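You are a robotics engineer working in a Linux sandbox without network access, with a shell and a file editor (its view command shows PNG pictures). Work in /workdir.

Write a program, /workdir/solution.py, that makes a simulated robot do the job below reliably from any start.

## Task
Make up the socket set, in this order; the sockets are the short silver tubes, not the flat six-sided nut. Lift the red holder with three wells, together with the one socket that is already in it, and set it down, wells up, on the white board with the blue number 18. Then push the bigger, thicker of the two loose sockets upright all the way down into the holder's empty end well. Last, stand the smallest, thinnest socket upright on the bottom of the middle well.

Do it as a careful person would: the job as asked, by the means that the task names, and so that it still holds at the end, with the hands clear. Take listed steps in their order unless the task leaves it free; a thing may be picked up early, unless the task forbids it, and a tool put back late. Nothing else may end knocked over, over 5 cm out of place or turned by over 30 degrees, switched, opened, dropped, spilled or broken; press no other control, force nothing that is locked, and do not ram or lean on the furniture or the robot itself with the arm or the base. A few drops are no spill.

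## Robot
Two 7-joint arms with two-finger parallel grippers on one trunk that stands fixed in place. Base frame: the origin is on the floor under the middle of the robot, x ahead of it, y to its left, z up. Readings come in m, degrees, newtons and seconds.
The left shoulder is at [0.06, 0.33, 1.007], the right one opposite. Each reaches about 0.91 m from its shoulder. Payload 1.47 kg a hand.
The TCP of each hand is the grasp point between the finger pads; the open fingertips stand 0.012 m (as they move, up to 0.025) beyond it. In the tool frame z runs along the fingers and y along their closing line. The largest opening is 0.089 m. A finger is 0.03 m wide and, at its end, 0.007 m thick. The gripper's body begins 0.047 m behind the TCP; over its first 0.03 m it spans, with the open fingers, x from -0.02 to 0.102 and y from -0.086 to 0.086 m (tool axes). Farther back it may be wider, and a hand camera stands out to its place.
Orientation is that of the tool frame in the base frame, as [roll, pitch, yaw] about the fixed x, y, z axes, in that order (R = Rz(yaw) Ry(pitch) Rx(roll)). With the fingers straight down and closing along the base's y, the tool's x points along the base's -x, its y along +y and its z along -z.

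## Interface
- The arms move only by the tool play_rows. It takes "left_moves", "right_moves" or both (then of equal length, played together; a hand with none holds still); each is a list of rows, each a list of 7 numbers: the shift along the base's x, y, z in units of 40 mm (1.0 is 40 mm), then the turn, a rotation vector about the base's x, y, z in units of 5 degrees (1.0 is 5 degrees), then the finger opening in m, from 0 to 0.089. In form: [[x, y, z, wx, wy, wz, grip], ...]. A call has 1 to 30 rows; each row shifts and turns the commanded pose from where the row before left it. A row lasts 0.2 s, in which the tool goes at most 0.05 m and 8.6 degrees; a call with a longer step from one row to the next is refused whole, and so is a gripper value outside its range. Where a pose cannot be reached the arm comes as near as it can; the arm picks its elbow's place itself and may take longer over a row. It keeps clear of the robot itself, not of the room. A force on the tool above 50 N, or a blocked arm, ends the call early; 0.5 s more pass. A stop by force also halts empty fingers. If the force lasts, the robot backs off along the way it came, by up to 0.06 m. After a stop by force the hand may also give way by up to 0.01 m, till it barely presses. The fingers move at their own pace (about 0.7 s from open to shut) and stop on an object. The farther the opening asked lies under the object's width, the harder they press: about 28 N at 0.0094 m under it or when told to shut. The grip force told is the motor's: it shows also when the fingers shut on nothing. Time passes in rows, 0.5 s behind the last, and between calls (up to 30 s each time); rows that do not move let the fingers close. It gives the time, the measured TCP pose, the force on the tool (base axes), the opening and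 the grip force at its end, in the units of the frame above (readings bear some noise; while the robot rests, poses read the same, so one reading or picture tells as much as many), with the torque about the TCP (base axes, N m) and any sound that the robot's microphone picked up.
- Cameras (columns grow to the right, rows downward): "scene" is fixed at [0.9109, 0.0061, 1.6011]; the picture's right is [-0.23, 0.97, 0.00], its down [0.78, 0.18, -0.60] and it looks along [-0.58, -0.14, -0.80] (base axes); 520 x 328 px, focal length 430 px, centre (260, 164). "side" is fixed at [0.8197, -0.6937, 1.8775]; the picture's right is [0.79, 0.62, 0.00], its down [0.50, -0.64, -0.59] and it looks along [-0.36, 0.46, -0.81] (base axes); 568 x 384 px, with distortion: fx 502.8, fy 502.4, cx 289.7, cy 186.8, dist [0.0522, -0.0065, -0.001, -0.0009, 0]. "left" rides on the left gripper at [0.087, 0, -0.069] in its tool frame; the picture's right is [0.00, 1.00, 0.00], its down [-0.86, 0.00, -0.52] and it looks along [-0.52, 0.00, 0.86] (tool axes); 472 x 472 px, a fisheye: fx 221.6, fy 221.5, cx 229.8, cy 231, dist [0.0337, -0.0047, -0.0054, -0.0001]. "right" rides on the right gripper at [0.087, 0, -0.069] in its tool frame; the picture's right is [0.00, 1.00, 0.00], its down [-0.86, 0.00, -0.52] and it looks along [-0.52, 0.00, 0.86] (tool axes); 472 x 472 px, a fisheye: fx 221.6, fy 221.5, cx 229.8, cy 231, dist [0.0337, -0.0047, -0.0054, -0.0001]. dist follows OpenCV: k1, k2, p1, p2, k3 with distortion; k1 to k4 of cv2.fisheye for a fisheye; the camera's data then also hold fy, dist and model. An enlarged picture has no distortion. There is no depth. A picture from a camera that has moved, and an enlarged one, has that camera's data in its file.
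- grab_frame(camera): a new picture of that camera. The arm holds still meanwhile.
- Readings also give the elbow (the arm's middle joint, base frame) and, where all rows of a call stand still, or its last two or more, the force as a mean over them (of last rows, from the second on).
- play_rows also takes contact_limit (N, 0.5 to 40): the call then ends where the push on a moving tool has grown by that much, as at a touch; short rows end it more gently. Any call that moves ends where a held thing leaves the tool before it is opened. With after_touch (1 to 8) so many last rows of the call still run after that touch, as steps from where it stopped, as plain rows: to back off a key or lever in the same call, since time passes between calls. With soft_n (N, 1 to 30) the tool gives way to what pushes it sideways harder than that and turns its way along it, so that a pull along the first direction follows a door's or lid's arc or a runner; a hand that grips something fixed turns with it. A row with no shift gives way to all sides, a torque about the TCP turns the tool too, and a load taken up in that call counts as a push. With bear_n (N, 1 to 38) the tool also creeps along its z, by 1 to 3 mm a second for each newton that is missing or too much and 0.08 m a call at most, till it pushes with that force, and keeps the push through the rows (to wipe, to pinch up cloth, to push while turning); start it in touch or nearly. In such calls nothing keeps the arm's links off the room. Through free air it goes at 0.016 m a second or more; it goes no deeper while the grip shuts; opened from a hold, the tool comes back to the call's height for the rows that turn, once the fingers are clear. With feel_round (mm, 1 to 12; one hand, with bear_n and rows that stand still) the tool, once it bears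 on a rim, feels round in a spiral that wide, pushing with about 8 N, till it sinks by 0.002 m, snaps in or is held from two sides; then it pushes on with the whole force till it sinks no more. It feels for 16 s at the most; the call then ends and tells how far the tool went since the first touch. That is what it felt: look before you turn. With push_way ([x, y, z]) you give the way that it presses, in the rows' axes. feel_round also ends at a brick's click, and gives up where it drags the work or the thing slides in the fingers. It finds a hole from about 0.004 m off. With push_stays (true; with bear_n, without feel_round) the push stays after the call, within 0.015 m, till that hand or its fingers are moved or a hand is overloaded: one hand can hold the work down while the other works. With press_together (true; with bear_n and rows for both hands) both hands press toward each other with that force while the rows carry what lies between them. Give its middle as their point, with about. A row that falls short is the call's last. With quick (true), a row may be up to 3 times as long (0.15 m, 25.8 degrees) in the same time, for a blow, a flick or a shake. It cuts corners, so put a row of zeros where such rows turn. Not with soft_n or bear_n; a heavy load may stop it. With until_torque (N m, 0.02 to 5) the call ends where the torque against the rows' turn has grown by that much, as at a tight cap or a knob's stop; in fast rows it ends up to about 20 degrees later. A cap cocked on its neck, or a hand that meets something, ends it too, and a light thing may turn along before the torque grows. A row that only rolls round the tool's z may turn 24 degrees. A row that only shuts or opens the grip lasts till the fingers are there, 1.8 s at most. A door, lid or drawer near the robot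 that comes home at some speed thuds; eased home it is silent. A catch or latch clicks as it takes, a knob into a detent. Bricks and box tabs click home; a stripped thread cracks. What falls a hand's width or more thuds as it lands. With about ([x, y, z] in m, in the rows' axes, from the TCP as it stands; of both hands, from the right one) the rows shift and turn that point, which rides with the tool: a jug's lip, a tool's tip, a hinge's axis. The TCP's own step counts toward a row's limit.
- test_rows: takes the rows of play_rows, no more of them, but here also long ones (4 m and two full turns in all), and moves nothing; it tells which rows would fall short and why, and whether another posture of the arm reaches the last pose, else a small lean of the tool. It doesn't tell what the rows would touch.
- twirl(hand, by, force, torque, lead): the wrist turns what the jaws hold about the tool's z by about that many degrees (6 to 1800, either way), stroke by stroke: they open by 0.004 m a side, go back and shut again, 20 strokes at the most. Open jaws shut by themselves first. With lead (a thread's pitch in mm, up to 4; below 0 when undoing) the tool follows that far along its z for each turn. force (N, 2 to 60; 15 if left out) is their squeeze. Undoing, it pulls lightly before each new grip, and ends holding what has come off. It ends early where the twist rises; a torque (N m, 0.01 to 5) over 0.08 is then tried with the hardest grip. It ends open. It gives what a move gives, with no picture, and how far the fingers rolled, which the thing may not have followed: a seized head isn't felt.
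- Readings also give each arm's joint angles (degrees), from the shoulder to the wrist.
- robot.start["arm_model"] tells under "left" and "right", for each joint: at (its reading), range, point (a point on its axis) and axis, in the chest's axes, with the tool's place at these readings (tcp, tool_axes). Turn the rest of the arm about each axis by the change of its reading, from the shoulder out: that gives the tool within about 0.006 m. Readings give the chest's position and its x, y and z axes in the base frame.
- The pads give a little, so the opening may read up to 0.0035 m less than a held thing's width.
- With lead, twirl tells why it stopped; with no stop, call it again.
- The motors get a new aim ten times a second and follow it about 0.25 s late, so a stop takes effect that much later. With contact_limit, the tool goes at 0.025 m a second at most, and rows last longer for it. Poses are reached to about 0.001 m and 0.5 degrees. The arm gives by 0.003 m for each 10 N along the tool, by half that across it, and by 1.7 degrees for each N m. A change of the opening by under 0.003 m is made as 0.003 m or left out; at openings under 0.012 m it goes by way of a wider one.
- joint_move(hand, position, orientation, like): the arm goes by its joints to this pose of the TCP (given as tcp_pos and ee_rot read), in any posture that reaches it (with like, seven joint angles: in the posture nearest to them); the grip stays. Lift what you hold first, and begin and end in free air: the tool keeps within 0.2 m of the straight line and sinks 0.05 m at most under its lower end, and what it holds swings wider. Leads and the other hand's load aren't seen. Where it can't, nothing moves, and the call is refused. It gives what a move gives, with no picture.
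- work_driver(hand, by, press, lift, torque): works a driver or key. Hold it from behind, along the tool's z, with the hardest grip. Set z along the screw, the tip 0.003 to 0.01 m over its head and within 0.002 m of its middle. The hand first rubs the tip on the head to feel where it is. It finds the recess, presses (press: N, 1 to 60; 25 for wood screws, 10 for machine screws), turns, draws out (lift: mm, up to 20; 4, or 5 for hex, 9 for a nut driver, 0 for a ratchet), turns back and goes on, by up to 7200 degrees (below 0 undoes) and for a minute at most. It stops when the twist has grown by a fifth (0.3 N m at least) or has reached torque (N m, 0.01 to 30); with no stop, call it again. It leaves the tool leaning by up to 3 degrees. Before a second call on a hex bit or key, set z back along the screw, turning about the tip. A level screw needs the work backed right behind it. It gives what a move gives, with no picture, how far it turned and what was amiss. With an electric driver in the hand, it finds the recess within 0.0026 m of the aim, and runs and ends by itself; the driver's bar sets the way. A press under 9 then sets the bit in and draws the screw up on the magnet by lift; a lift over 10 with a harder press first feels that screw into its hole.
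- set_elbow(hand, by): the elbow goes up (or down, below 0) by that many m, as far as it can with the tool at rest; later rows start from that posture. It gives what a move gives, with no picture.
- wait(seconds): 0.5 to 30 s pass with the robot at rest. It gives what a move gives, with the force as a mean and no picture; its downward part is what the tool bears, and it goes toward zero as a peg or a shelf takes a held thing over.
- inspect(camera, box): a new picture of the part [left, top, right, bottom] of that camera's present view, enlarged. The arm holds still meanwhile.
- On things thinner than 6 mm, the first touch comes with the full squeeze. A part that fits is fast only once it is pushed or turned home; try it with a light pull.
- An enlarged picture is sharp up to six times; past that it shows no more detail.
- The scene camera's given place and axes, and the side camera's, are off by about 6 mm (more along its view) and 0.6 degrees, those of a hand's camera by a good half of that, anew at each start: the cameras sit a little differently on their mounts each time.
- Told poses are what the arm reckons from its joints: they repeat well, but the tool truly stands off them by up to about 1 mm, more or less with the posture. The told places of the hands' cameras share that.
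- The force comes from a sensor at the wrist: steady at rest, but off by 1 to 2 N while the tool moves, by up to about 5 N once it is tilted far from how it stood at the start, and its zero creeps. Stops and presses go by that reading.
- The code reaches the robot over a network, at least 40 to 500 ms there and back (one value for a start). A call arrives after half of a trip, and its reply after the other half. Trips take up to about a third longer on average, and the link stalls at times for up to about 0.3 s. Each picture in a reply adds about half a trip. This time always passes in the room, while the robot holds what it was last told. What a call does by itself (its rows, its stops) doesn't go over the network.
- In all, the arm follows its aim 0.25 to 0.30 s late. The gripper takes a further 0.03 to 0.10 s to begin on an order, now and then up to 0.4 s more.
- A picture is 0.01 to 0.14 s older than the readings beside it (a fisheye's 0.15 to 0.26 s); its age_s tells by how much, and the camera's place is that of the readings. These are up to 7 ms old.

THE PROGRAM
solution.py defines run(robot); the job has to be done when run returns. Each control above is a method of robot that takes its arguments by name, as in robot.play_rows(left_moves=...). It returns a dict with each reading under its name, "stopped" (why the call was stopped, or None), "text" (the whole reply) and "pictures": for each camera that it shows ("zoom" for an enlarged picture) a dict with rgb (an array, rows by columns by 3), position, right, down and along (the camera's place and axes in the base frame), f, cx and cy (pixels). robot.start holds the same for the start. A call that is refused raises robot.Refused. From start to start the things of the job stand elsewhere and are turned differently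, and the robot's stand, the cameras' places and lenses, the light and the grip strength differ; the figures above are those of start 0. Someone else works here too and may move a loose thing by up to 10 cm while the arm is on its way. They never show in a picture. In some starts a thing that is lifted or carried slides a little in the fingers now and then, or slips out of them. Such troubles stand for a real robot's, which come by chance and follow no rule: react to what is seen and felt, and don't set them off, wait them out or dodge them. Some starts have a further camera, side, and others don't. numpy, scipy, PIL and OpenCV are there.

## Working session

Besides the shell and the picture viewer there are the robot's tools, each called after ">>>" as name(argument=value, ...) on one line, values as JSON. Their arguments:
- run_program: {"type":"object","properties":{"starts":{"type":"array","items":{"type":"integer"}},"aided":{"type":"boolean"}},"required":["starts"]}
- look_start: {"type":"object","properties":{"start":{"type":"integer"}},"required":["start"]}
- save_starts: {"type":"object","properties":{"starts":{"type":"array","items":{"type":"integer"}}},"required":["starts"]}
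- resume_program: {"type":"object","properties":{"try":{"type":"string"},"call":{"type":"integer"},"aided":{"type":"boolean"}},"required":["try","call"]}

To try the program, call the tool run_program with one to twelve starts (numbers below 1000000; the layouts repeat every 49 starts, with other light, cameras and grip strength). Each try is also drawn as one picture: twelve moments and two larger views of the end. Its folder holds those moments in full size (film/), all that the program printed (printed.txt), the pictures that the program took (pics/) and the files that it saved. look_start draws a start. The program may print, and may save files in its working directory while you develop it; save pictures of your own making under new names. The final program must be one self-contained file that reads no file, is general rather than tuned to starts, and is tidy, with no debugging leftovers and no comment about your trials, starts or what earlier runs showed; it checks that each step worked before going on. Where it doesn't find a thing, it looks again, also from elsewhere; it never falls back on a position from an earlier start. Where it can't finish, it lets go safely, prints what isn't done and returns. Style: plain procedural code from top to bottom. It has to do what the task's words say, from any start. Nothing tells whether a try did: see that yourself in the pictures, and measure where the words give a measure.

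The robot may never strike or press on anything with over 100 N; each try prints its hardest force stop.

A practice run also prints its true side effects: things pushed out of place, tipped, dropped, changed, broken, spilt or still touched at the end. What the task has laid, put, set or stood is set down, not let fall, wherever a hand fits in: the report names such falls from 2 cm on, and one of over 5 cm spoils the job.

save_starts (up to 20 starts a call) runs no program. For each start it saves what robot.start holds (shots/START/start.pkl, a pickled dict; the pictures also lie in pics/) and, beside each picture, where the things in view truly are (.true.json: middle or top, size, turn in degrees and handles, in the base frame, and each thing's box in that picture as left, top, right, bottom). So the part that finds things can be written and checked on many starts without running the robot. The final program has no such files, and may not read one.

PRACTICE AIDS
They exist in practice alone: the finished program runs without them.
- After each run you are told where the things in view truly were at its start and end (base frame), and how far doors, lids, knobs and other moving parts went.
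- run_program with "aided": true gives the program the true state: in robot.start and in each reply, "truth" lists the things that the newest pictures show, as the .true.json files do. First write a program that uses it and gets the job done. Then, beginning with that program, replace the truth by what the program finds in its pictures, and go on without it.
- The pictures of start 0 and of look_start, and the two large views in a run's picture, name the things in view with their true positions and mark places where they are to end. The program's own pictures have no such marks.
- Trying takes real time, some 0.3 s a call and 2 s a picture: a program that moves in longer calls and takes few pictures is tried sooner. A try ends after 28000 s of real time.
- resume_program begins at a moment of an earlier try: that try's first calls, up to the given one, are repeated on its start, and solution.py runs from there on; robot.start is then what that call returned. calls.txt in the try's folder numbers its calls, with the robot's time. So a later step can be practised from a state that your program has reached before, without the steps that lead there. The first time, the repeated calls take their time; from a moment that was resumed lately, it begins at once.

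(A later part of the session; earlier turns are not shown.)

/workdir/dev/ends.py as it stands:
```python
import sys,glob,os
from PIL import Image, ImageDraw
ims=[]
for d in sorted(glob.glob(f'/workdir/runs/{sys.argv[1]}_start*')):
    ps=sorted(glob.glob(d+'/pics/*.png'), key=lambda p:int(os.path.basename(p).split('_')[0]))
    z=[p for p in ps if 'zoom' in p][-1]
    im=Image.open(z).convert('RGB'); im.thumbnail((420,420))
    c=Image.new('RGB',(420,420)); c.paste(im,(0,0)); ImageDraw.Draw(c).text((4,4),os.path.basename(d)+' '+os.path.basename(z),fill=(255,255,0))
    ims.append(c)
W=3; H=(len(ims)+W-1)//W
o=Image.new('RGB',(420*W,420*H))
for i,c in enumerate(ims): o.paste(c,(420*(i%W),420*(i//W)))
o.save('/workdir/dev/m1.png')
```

View /workdir/dev/m1.png

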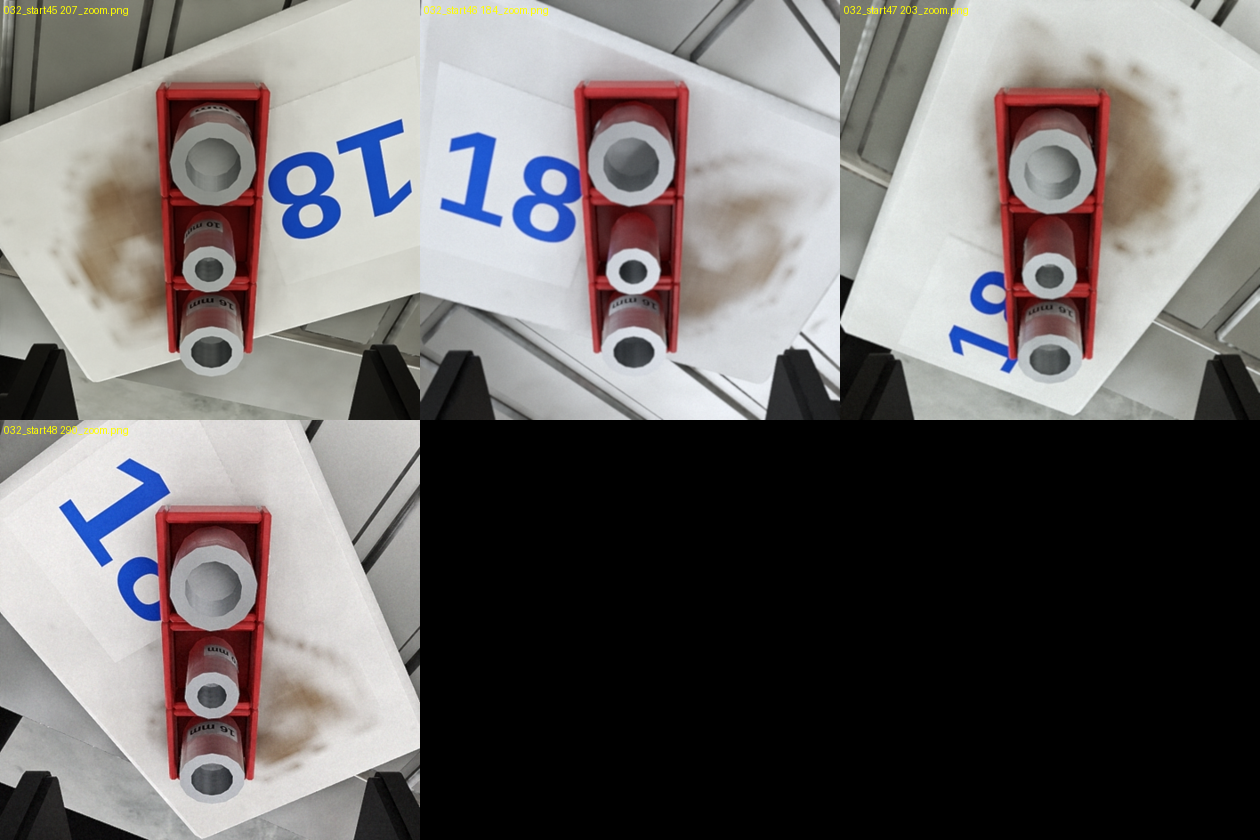

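>>> run_program(starts=[86,91,1000,20001,300002,777777], aided=false)

```text
start 86: the program ran to its end; ended at 456 s after 242 calls; force stops 0; side effects: none; picture: runs/033_start86/film.png
truly, at the start (base frame, m): socket holder middle [0.462, 0.115, 0.788], turned -157.0 degrees; number board middle [0.408, -0.323, 0.786], turned 34.0 degrees; socket middle [0.569, -0.004, 0.797], turned -23.0 degrees; near socket well top [0.446, 0.152, 0.783], turned -157.0 degrees; socket middle [0.659, -0.14, 0.797], turned -50.0 degrees; middle socket well top [0.462, 0.115, 0.783], turned -157.0 degrees; socket middle [0.478, 0.078, 0.8], turned -157.0 degrees; nut middle [0.61, -0.13, 0.786], turned -90.0 degrees; bolt middle [0.637, -0.308, 0.787], turned 160.0 degrees; bolt middle [0.637, -0.353, 0.787], turned 160.0 degrees; torch battery middle [0.69, -0.21, 0.81], turned -90.0 degrees; torch battery middle [0.69, -0.27, 0.81], turned -90.0 degrees; new spark plug middle [0.71, -0.075, 0.829], turned -90.0 degrees; old spark plug middle [0.71, 0.015, 0.829], turned -90.0 degrees
truly, at the end (base frame, m): socket holder middle [0.407, -0.322, 0.8], turned 90.0 degrees; number board middle [0.408, -0.323, 0.786], turned 34.0 degrees; socket middle [0.446, -0.321, 0.812], turned -135.0 degrees; near socket well top [0.447, -0.322, 0.795], turned 90.0 degrees; socket middle [0.406, -0.322, 0.812], turned -135.0 degrees; middle socket well top [0.407, -0.322, 0.795], turned 90.0 degrees; crane boom middle [0.695, 0.763, 1.135], slid to -0.0 (shut 0.0, open 0.09); socket middle [0.367, -0.322, 0.812], turned 90.0 degrees
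truly, parts that move: crane pump lever turns from 0 (shut) to 40 (open) degrees: -0 at the start, -0 to -0 on the way, -0 at the end; battery tester contact arm turns from 0 (shut) to 100 (open) degrees: 100 at the start, 100 to 100 on the way, 100 at the end; crane boom slides from 0 (shut) to 90 (open) mm: -0 at the start, -0 to -0 on the way, -0 at the end; battery tester test button slides from 0 (shut) to 5 (open) mm: -0 at the start, -0 to -0 on the way, -0 at the end
Trouble: stopped in row 21 (right hand): the held thing left the tool
The socket set is made up.

start 91: the program ran to its end; ended at 1094 s after 611 calls; force stops 0; side effects: none; picture: runs/033_start91/film.png
truly, at the start (base frame, m): socket holder middle [0.479, 0.107, 0.788], turned 161.0 degrees; number board middle [0.517, -0.256, 0.786], turned 121.0 degrees; socket middle [0.499, 0.015, 0.797], turned 7.0 degrees; near socket well top [0.492, 0.145, 0.783], turned 161.0 degrees; socket middle [0.621, -0.085, 0.797], turned 41.0 degrees; middle socket well top [0.479, 0.107, 0.783], turned 161.0 degrees; socket middle [0.466, 0.069, 0.8], turned 161.0 degrees; nut middle [0.66, -0.13, 0.786], turned -90.0 degrees; bolt middle [0.687, -0.308, 0.787], turned 160.0 degrees; torch battery middle [0.74, -0.21, 0.81], turned -90.0 degrees; bolt middle [0.687, -0.353, 0.787], turned 160.0 degrees; torch battery middle [0.74, -0.27, 0.81], turned -90.0 degrees; new spark plug middle [0.76, -0.075, 0.829], turned -90.0 degrees; cylinder head middle [0.76, -0.03, 0.799], turned -90.0 degrees; old spark plug middle [0.76, 0.015, 0.829], turned -90.0 degrees
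truly, at the end (base frame, m): socket holder middle [0.515, -0.254, 0.8], turned 104.0 degrees; number board middle [0.517, -0.256, 0.786], turned 121.0 degrees; socket middle [0.554, -0.244, 0.812], turned -20.0 degrees; near socket well top [0.554, -0.244, 0.795], turned 104.0 degrees; socket middle [0.515, -0.254, 0.812], turned -33.0 degrees; middle socket well top [0.515, -0.254, 0.795], turned 104.0 degrees; crane boom middle [0.745, 0.763, 1.135], slid to -0.0 (shut 0.0, open 0.09)
truly, parts that move: crane pump lever turns from 0 (shut) to 40 (open) degrees: -0 at the start, -0 to -0 on the way, -0 at the end; battery tester contact arm turns from 0 (shut) to 100 (open) degrees: 100 at the start, 100 to 100 on the way, 100 at the end; crane boom slides from 0 (shut) to 90 (open) mm: -0 at the start, -0 to -0 on the way, -0 at the end; battery tester test button slides from 0 (shut) to 5 (open) mm: -0 at the start, -0 to -0 on the way, -0 at the end
Trouble: stopped in row 7 (right hand): the held thing left the tool
Trouble: stopped in row 12 (right hand): the held thing left the tool
Trouble: stopped in row 4 (right hand): the held thing left the tool
Trouble: the fingers missed the small
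The socket set is made up.

start 1000: the program ran to its end; ended at 539 s after 235 calls; force stops 0; side effects: none; picture: runs/033_start1000/film.png
truly, at the start (base frame, m): socket holder middle [0.654, 0.232, 0.788], turned 56.0 degrees; number board middle [0.56, -0.174, 0.786], turned 22.0 degrees; socket middle [0.539, 0.124, 0.797], turned 43.0 degrees; near socket well top [0.687, 0.209, 0.783], turned 56.0 degrees; socket middle [0.775, 0.175, 0.797], turned 82.0 degrees; middle socket well top [0.654, 0.232, 0.783], turned 56.0 degrees; socket middle [0.621, 0.254, 0.8], turned 56.0 degrees; nut middle [0.71, -0.13, 0.786], turned -90.0 degrees; new spark plug middle [0.81, -0.075, 0.829], turned -90.0 degrees; old spark plug middle [0.81, 0.015, 0.829], turned -90.0 degrees; torch battery middle [0.79, -0.21, 0.81], turned -90.0 degrees; cylinder head middle [0.81, -0.03, 0.799], turned -90.0 degrees; bolt middle [0.737, -0.308, 0.787], turned 160.0 degrees; torch battery middle [0.79, -0.27, 0.81], turned -90.0 degrees
truly, at the end (base frame, m): socket holder middle [0.559, -0.172, 0.8], turned 45.0 degrees; number board middle [0.56, -0.174, 0.786], turned 22.0 degrees; socket middle [0.587, -0.201, 0.812], turned 136.0 degrees; near socket well top [0.587, -0.201, 0.795], turned 45.0 degrees; socket middle [0.56, -0.173, 0.813], turned 60.0 degrees; middle socket well top [0.559, -0.172, 0.795], turned 45.0 degrees
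truly, parts that move: crane pump lever turns from 0 (shut) to 40 (open) degrees: -0 at the start, -0 to -0 on the way, -0 at the end; battery tester contact arm turns from 0 (shut) to 100 (open) degrees: 100 at the start, 100 to 100 on the way, 100 at the end; battery tester test button slides from 0 (shut) to 5 (open) mm: -0 at the start, -0 to -0 on the way, -0 at the end
Trouble: stopped in row 12 (left hand): the held thing left the tool
The socket set is made up.

start 20001: the program ran to its end; ended at 353 s after 176 calls; force stops 0; side effects: none; picture: runs/033_start20001/film.png
truly, at the start (base frame, m): socket holder middle [0.4, 0.12, 0.788], turned -138.0 degrees; number board middle [0.378, -0.17, 0.786], turned -98.0 degrees; socket middle [0.29, 0.036, 0.797], turned -98.0 degrees; near socket well top [0.373, 0.15, 0.783], turned -138.0 degrees; socket middle [0.784, -0.003, 0.797], turned -170.0 degrees; middle socket well top [0.4, 0.12, 0.783], turned -138.0 degrees; socket middle [0.427, 0.09, 0.8], turned -138.0 degrees; nut middle [0.56, -0.13, 0.786], turned -90.0 degrees; torch battery middle [0.64, -0.21, 0.81], turned -90.0 degrees; bolt middle [0.587, -0.308, 0.787], turned 160.0 degrees; torch battery middle [0.64, -0.27, 0.81], turned -90.0 degrees; new spark plug middle [0.66, -0.075, 0.829], turned -90.0 degrees; bolt middle [0.587, -0.353, 0.787], turned 160.0 degrees; old spark plug middle [0.66, 0.015, 0.829], turned -90.0 degrees; cylinder head middle [0.66, -0.03, 0.799], turned -90.0 degrees; crane pump lever middle [0.54, 0.413, 0.635], turned to -0.0 degrees (shut 0.0, open 40.0)
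truly, at the end (base frame, m): socket holder middle [0.379, -0.169, 0.8], turned -150.0 degrees; number board middle [0.378, -0.17, 0.786], turned -98.0 degrees; socket middle [0.359, -0.134, 0.812], turned -107.0 degrees; near socket well top [0.359, -0.134, 0.795], turned -150.0 degrees; socket middle [0.379, -0.169, 0.813], turned 65.0 degrees; middle socket well top [0.379, -0.169, 0.795], turned -150.0 degrees; crane boom middle [0.645, 0.763, 1.135], slid to -0.0 (shut 0.0, open 0.09); dry ball bearing middle [0.6, -0.52, 0.787], turned -90.0 degrees
truly, parts that move: crane pump lever turns from 0 (shut) to 40 (open) degrees: -0 at the start, -0 to -0 on the way, -0 at the end; battery tester contact arm turns from 0 (shut) to 100 (open) degrees: 100 at the start, 100 to 100 on the way, 100 at the end; crane boom slides from 0 (shut) to 90 (open) mm: -0 at the start, -0 to -0 on the way, -0 at the end; battery tester test button slides from 0 (shut) to 5 (open) mm: -0 at the start, -0 to -0 on the way, -0 at the end
The socket set is made up.

start 300002: the program ran to its end; ended at 420 s after 218 calls; force stops 0; side effects: none; picture: runs/033_start300002/film.png
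truly, at the start (base frame, m): socket holder middle [0.503, 0.205, 0.788], turned 99.0 degrees; number board middle [0.553, -0.293, 0.786], turned 79.0 degrees; socket middle [0.532, 0.016, 0.797], turned 65.0 degrees; near socket well top [0.543, 0.211, 0.783], turned 99.0 degrees; socket middle [0.66, -0.143, 0.797], turned -120.0 degrees; middle socket well top [0.503, 0.205, 0.783], turned 99.0 degrees; socket middle [0.464, 0.199, 0.8], turned 99.0 degrees
truly, at the end (base frame, m): socket holder middle [0.551, -0.296, 0.8], turned 90.0 degrees; number board middle [0.553, -0.293, 0.786], turned 79.0 degrees; socket middle [0.591, -0.296, 0.812], turned 20.0 degrees; near socket well top [0.591, -0.296, 0.795], turned 90.0 degrees; socket middle [0.55, -0.296, 0.813], turned -132.0 degrees; middle socket well top [0.551, -0.296, 0.795], turned 90.0 degrees
truly, parts that move: crane pump lever turns from 0 (shut) to 40 (open) degrees: -0 at the start, -0 to -0 on the way, -0 at the end; battery tester contact arm turns from 0 (shut) to 100 (open) degrees: 100 at the start, 100 to 100 on the way, 100 at the end; battery tester test button slides from 0 (shut) to 5 (open) mm: -0 at the start, -0 to -0 on the way, -0 at the end
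Trouble: stopped in row 7 (right hand): the held thing left the tool
The socket set is made up.

start 777777: the program ran to its end; ended at 340 s after 149 calls; force stops 0; side effects: none; picture: runs/033_start777777/film.png
truly, at the start (base frame, m): socket holder middle [0.415, 0.139, 0.788], turned 145.0 degrees; number board middle [0.487, -0.271, 0.786], turned -60.0 degrees; socket middle [0.408, -0.006, 0.797], turned -176.0 degrees; near socket well top [0.438, 0.172, 0.783], turned 145.0 degrees; socket middle [0.661, -0.182, 0.797], turned 93.0 degrees; middle socket well top [0.415, 0.139, 0.783], turned 145.0 degrees; socket middle [0.392, 0.106, 0.8], turned 145.0 degrees; nut middle [0.66, -0.13, 0.786], turned -90.0 degrees; bolt middle [0.687, -0.308, 0.787], turned 160.0 degrees; bolt middle [0.687, -0.353, 0.787], turned 160.0 degrees; torch battery middle [0.74, -0.21, 0.81], turned -90.0 degrees; torch battery middle [0.74, -0.27, 0.81], turned -90.0 degrees
truly, at the end (base frame, m): socket holder middle [0.487, -0.267, 0.8], turned 105.0 degrees; number board middle [0.487, -0.271, 0.786], turned -60.0 degrees; socket middle [0.526, -0.257, 0.812], turned 157.0 degrees; near socket well top [0.526, -0.257, 0.795], turned 105.0 degrees; socket middle [0.487, -0.268, 0.813], turned 17.0 degrees; middle socket well top [0.487, -0.267, 0.795], turned 105.0 degrees; crane boom middle [0.745, 0.763, 1.135], slid to -0.0 (shut 0.0, open 0.09)
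truly, parts that move: crane pump lever turns from 0 (shut) to 40 (open) degrees: -0 at the start, -0 to -0 on the way, -0 at the end; battery tester contact arm turns from 0 (shut) to 100 (open) degrees: 100 at the start, 100 to 100 on the way, 100 at the end; crane boom slides from 0 (shut) to 90 (open) mm: -0 at the start, -0 to -0 on the way, -0 at the end; battery tester test button slides from 0 (shut) to 5 (open) mm: -0 at the start, -0 to -0 on the way, -0 at the end
The socket set is made up.
```

```bash
cd /workdir; cmp solution.py dev/core.py && cmp solution.py runs/033_start91/solution.py && echo same; python dev/ends.py 033
```

```text
same
```

View /workdir/dev/m1.png

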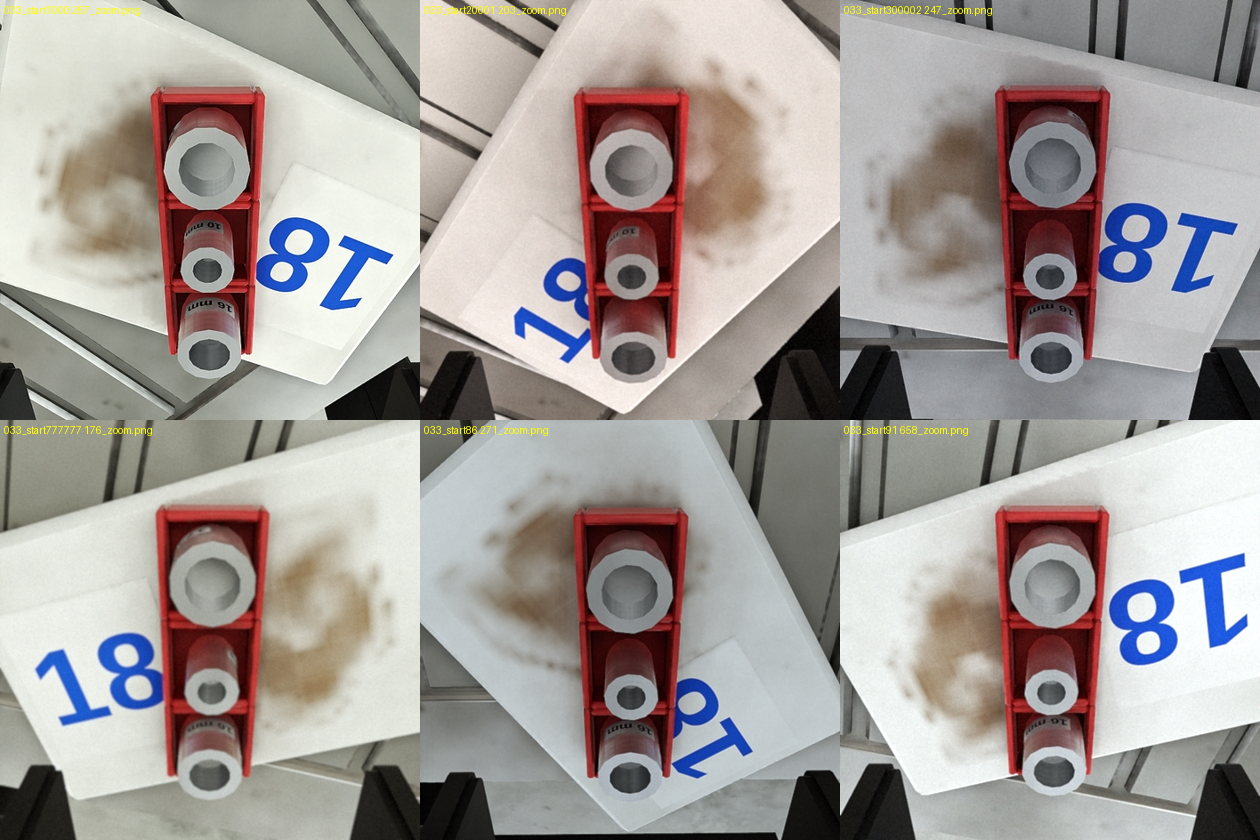

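View /workdir/runs/033_start91/film.png

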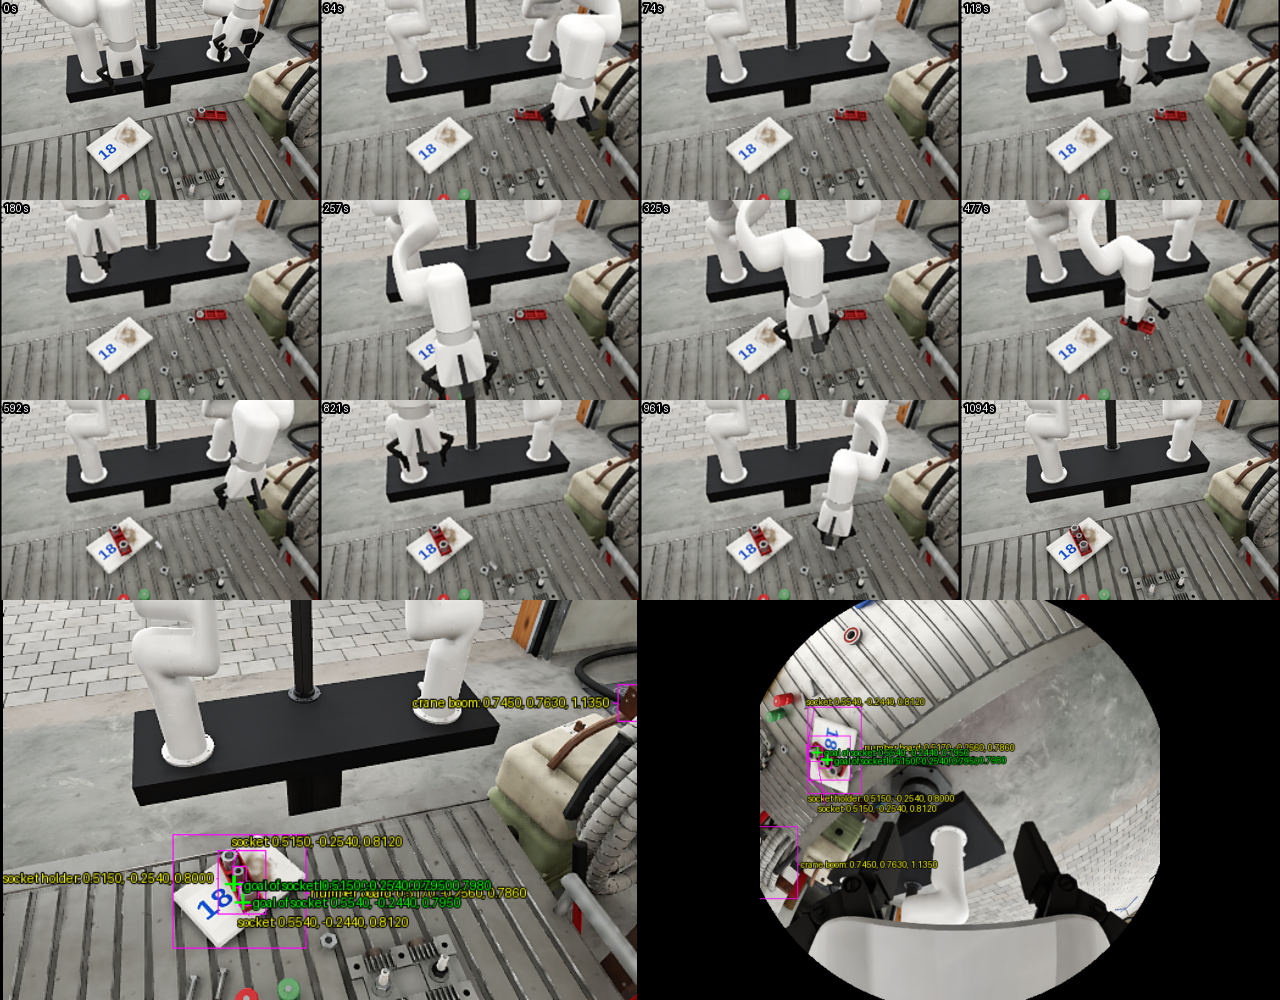

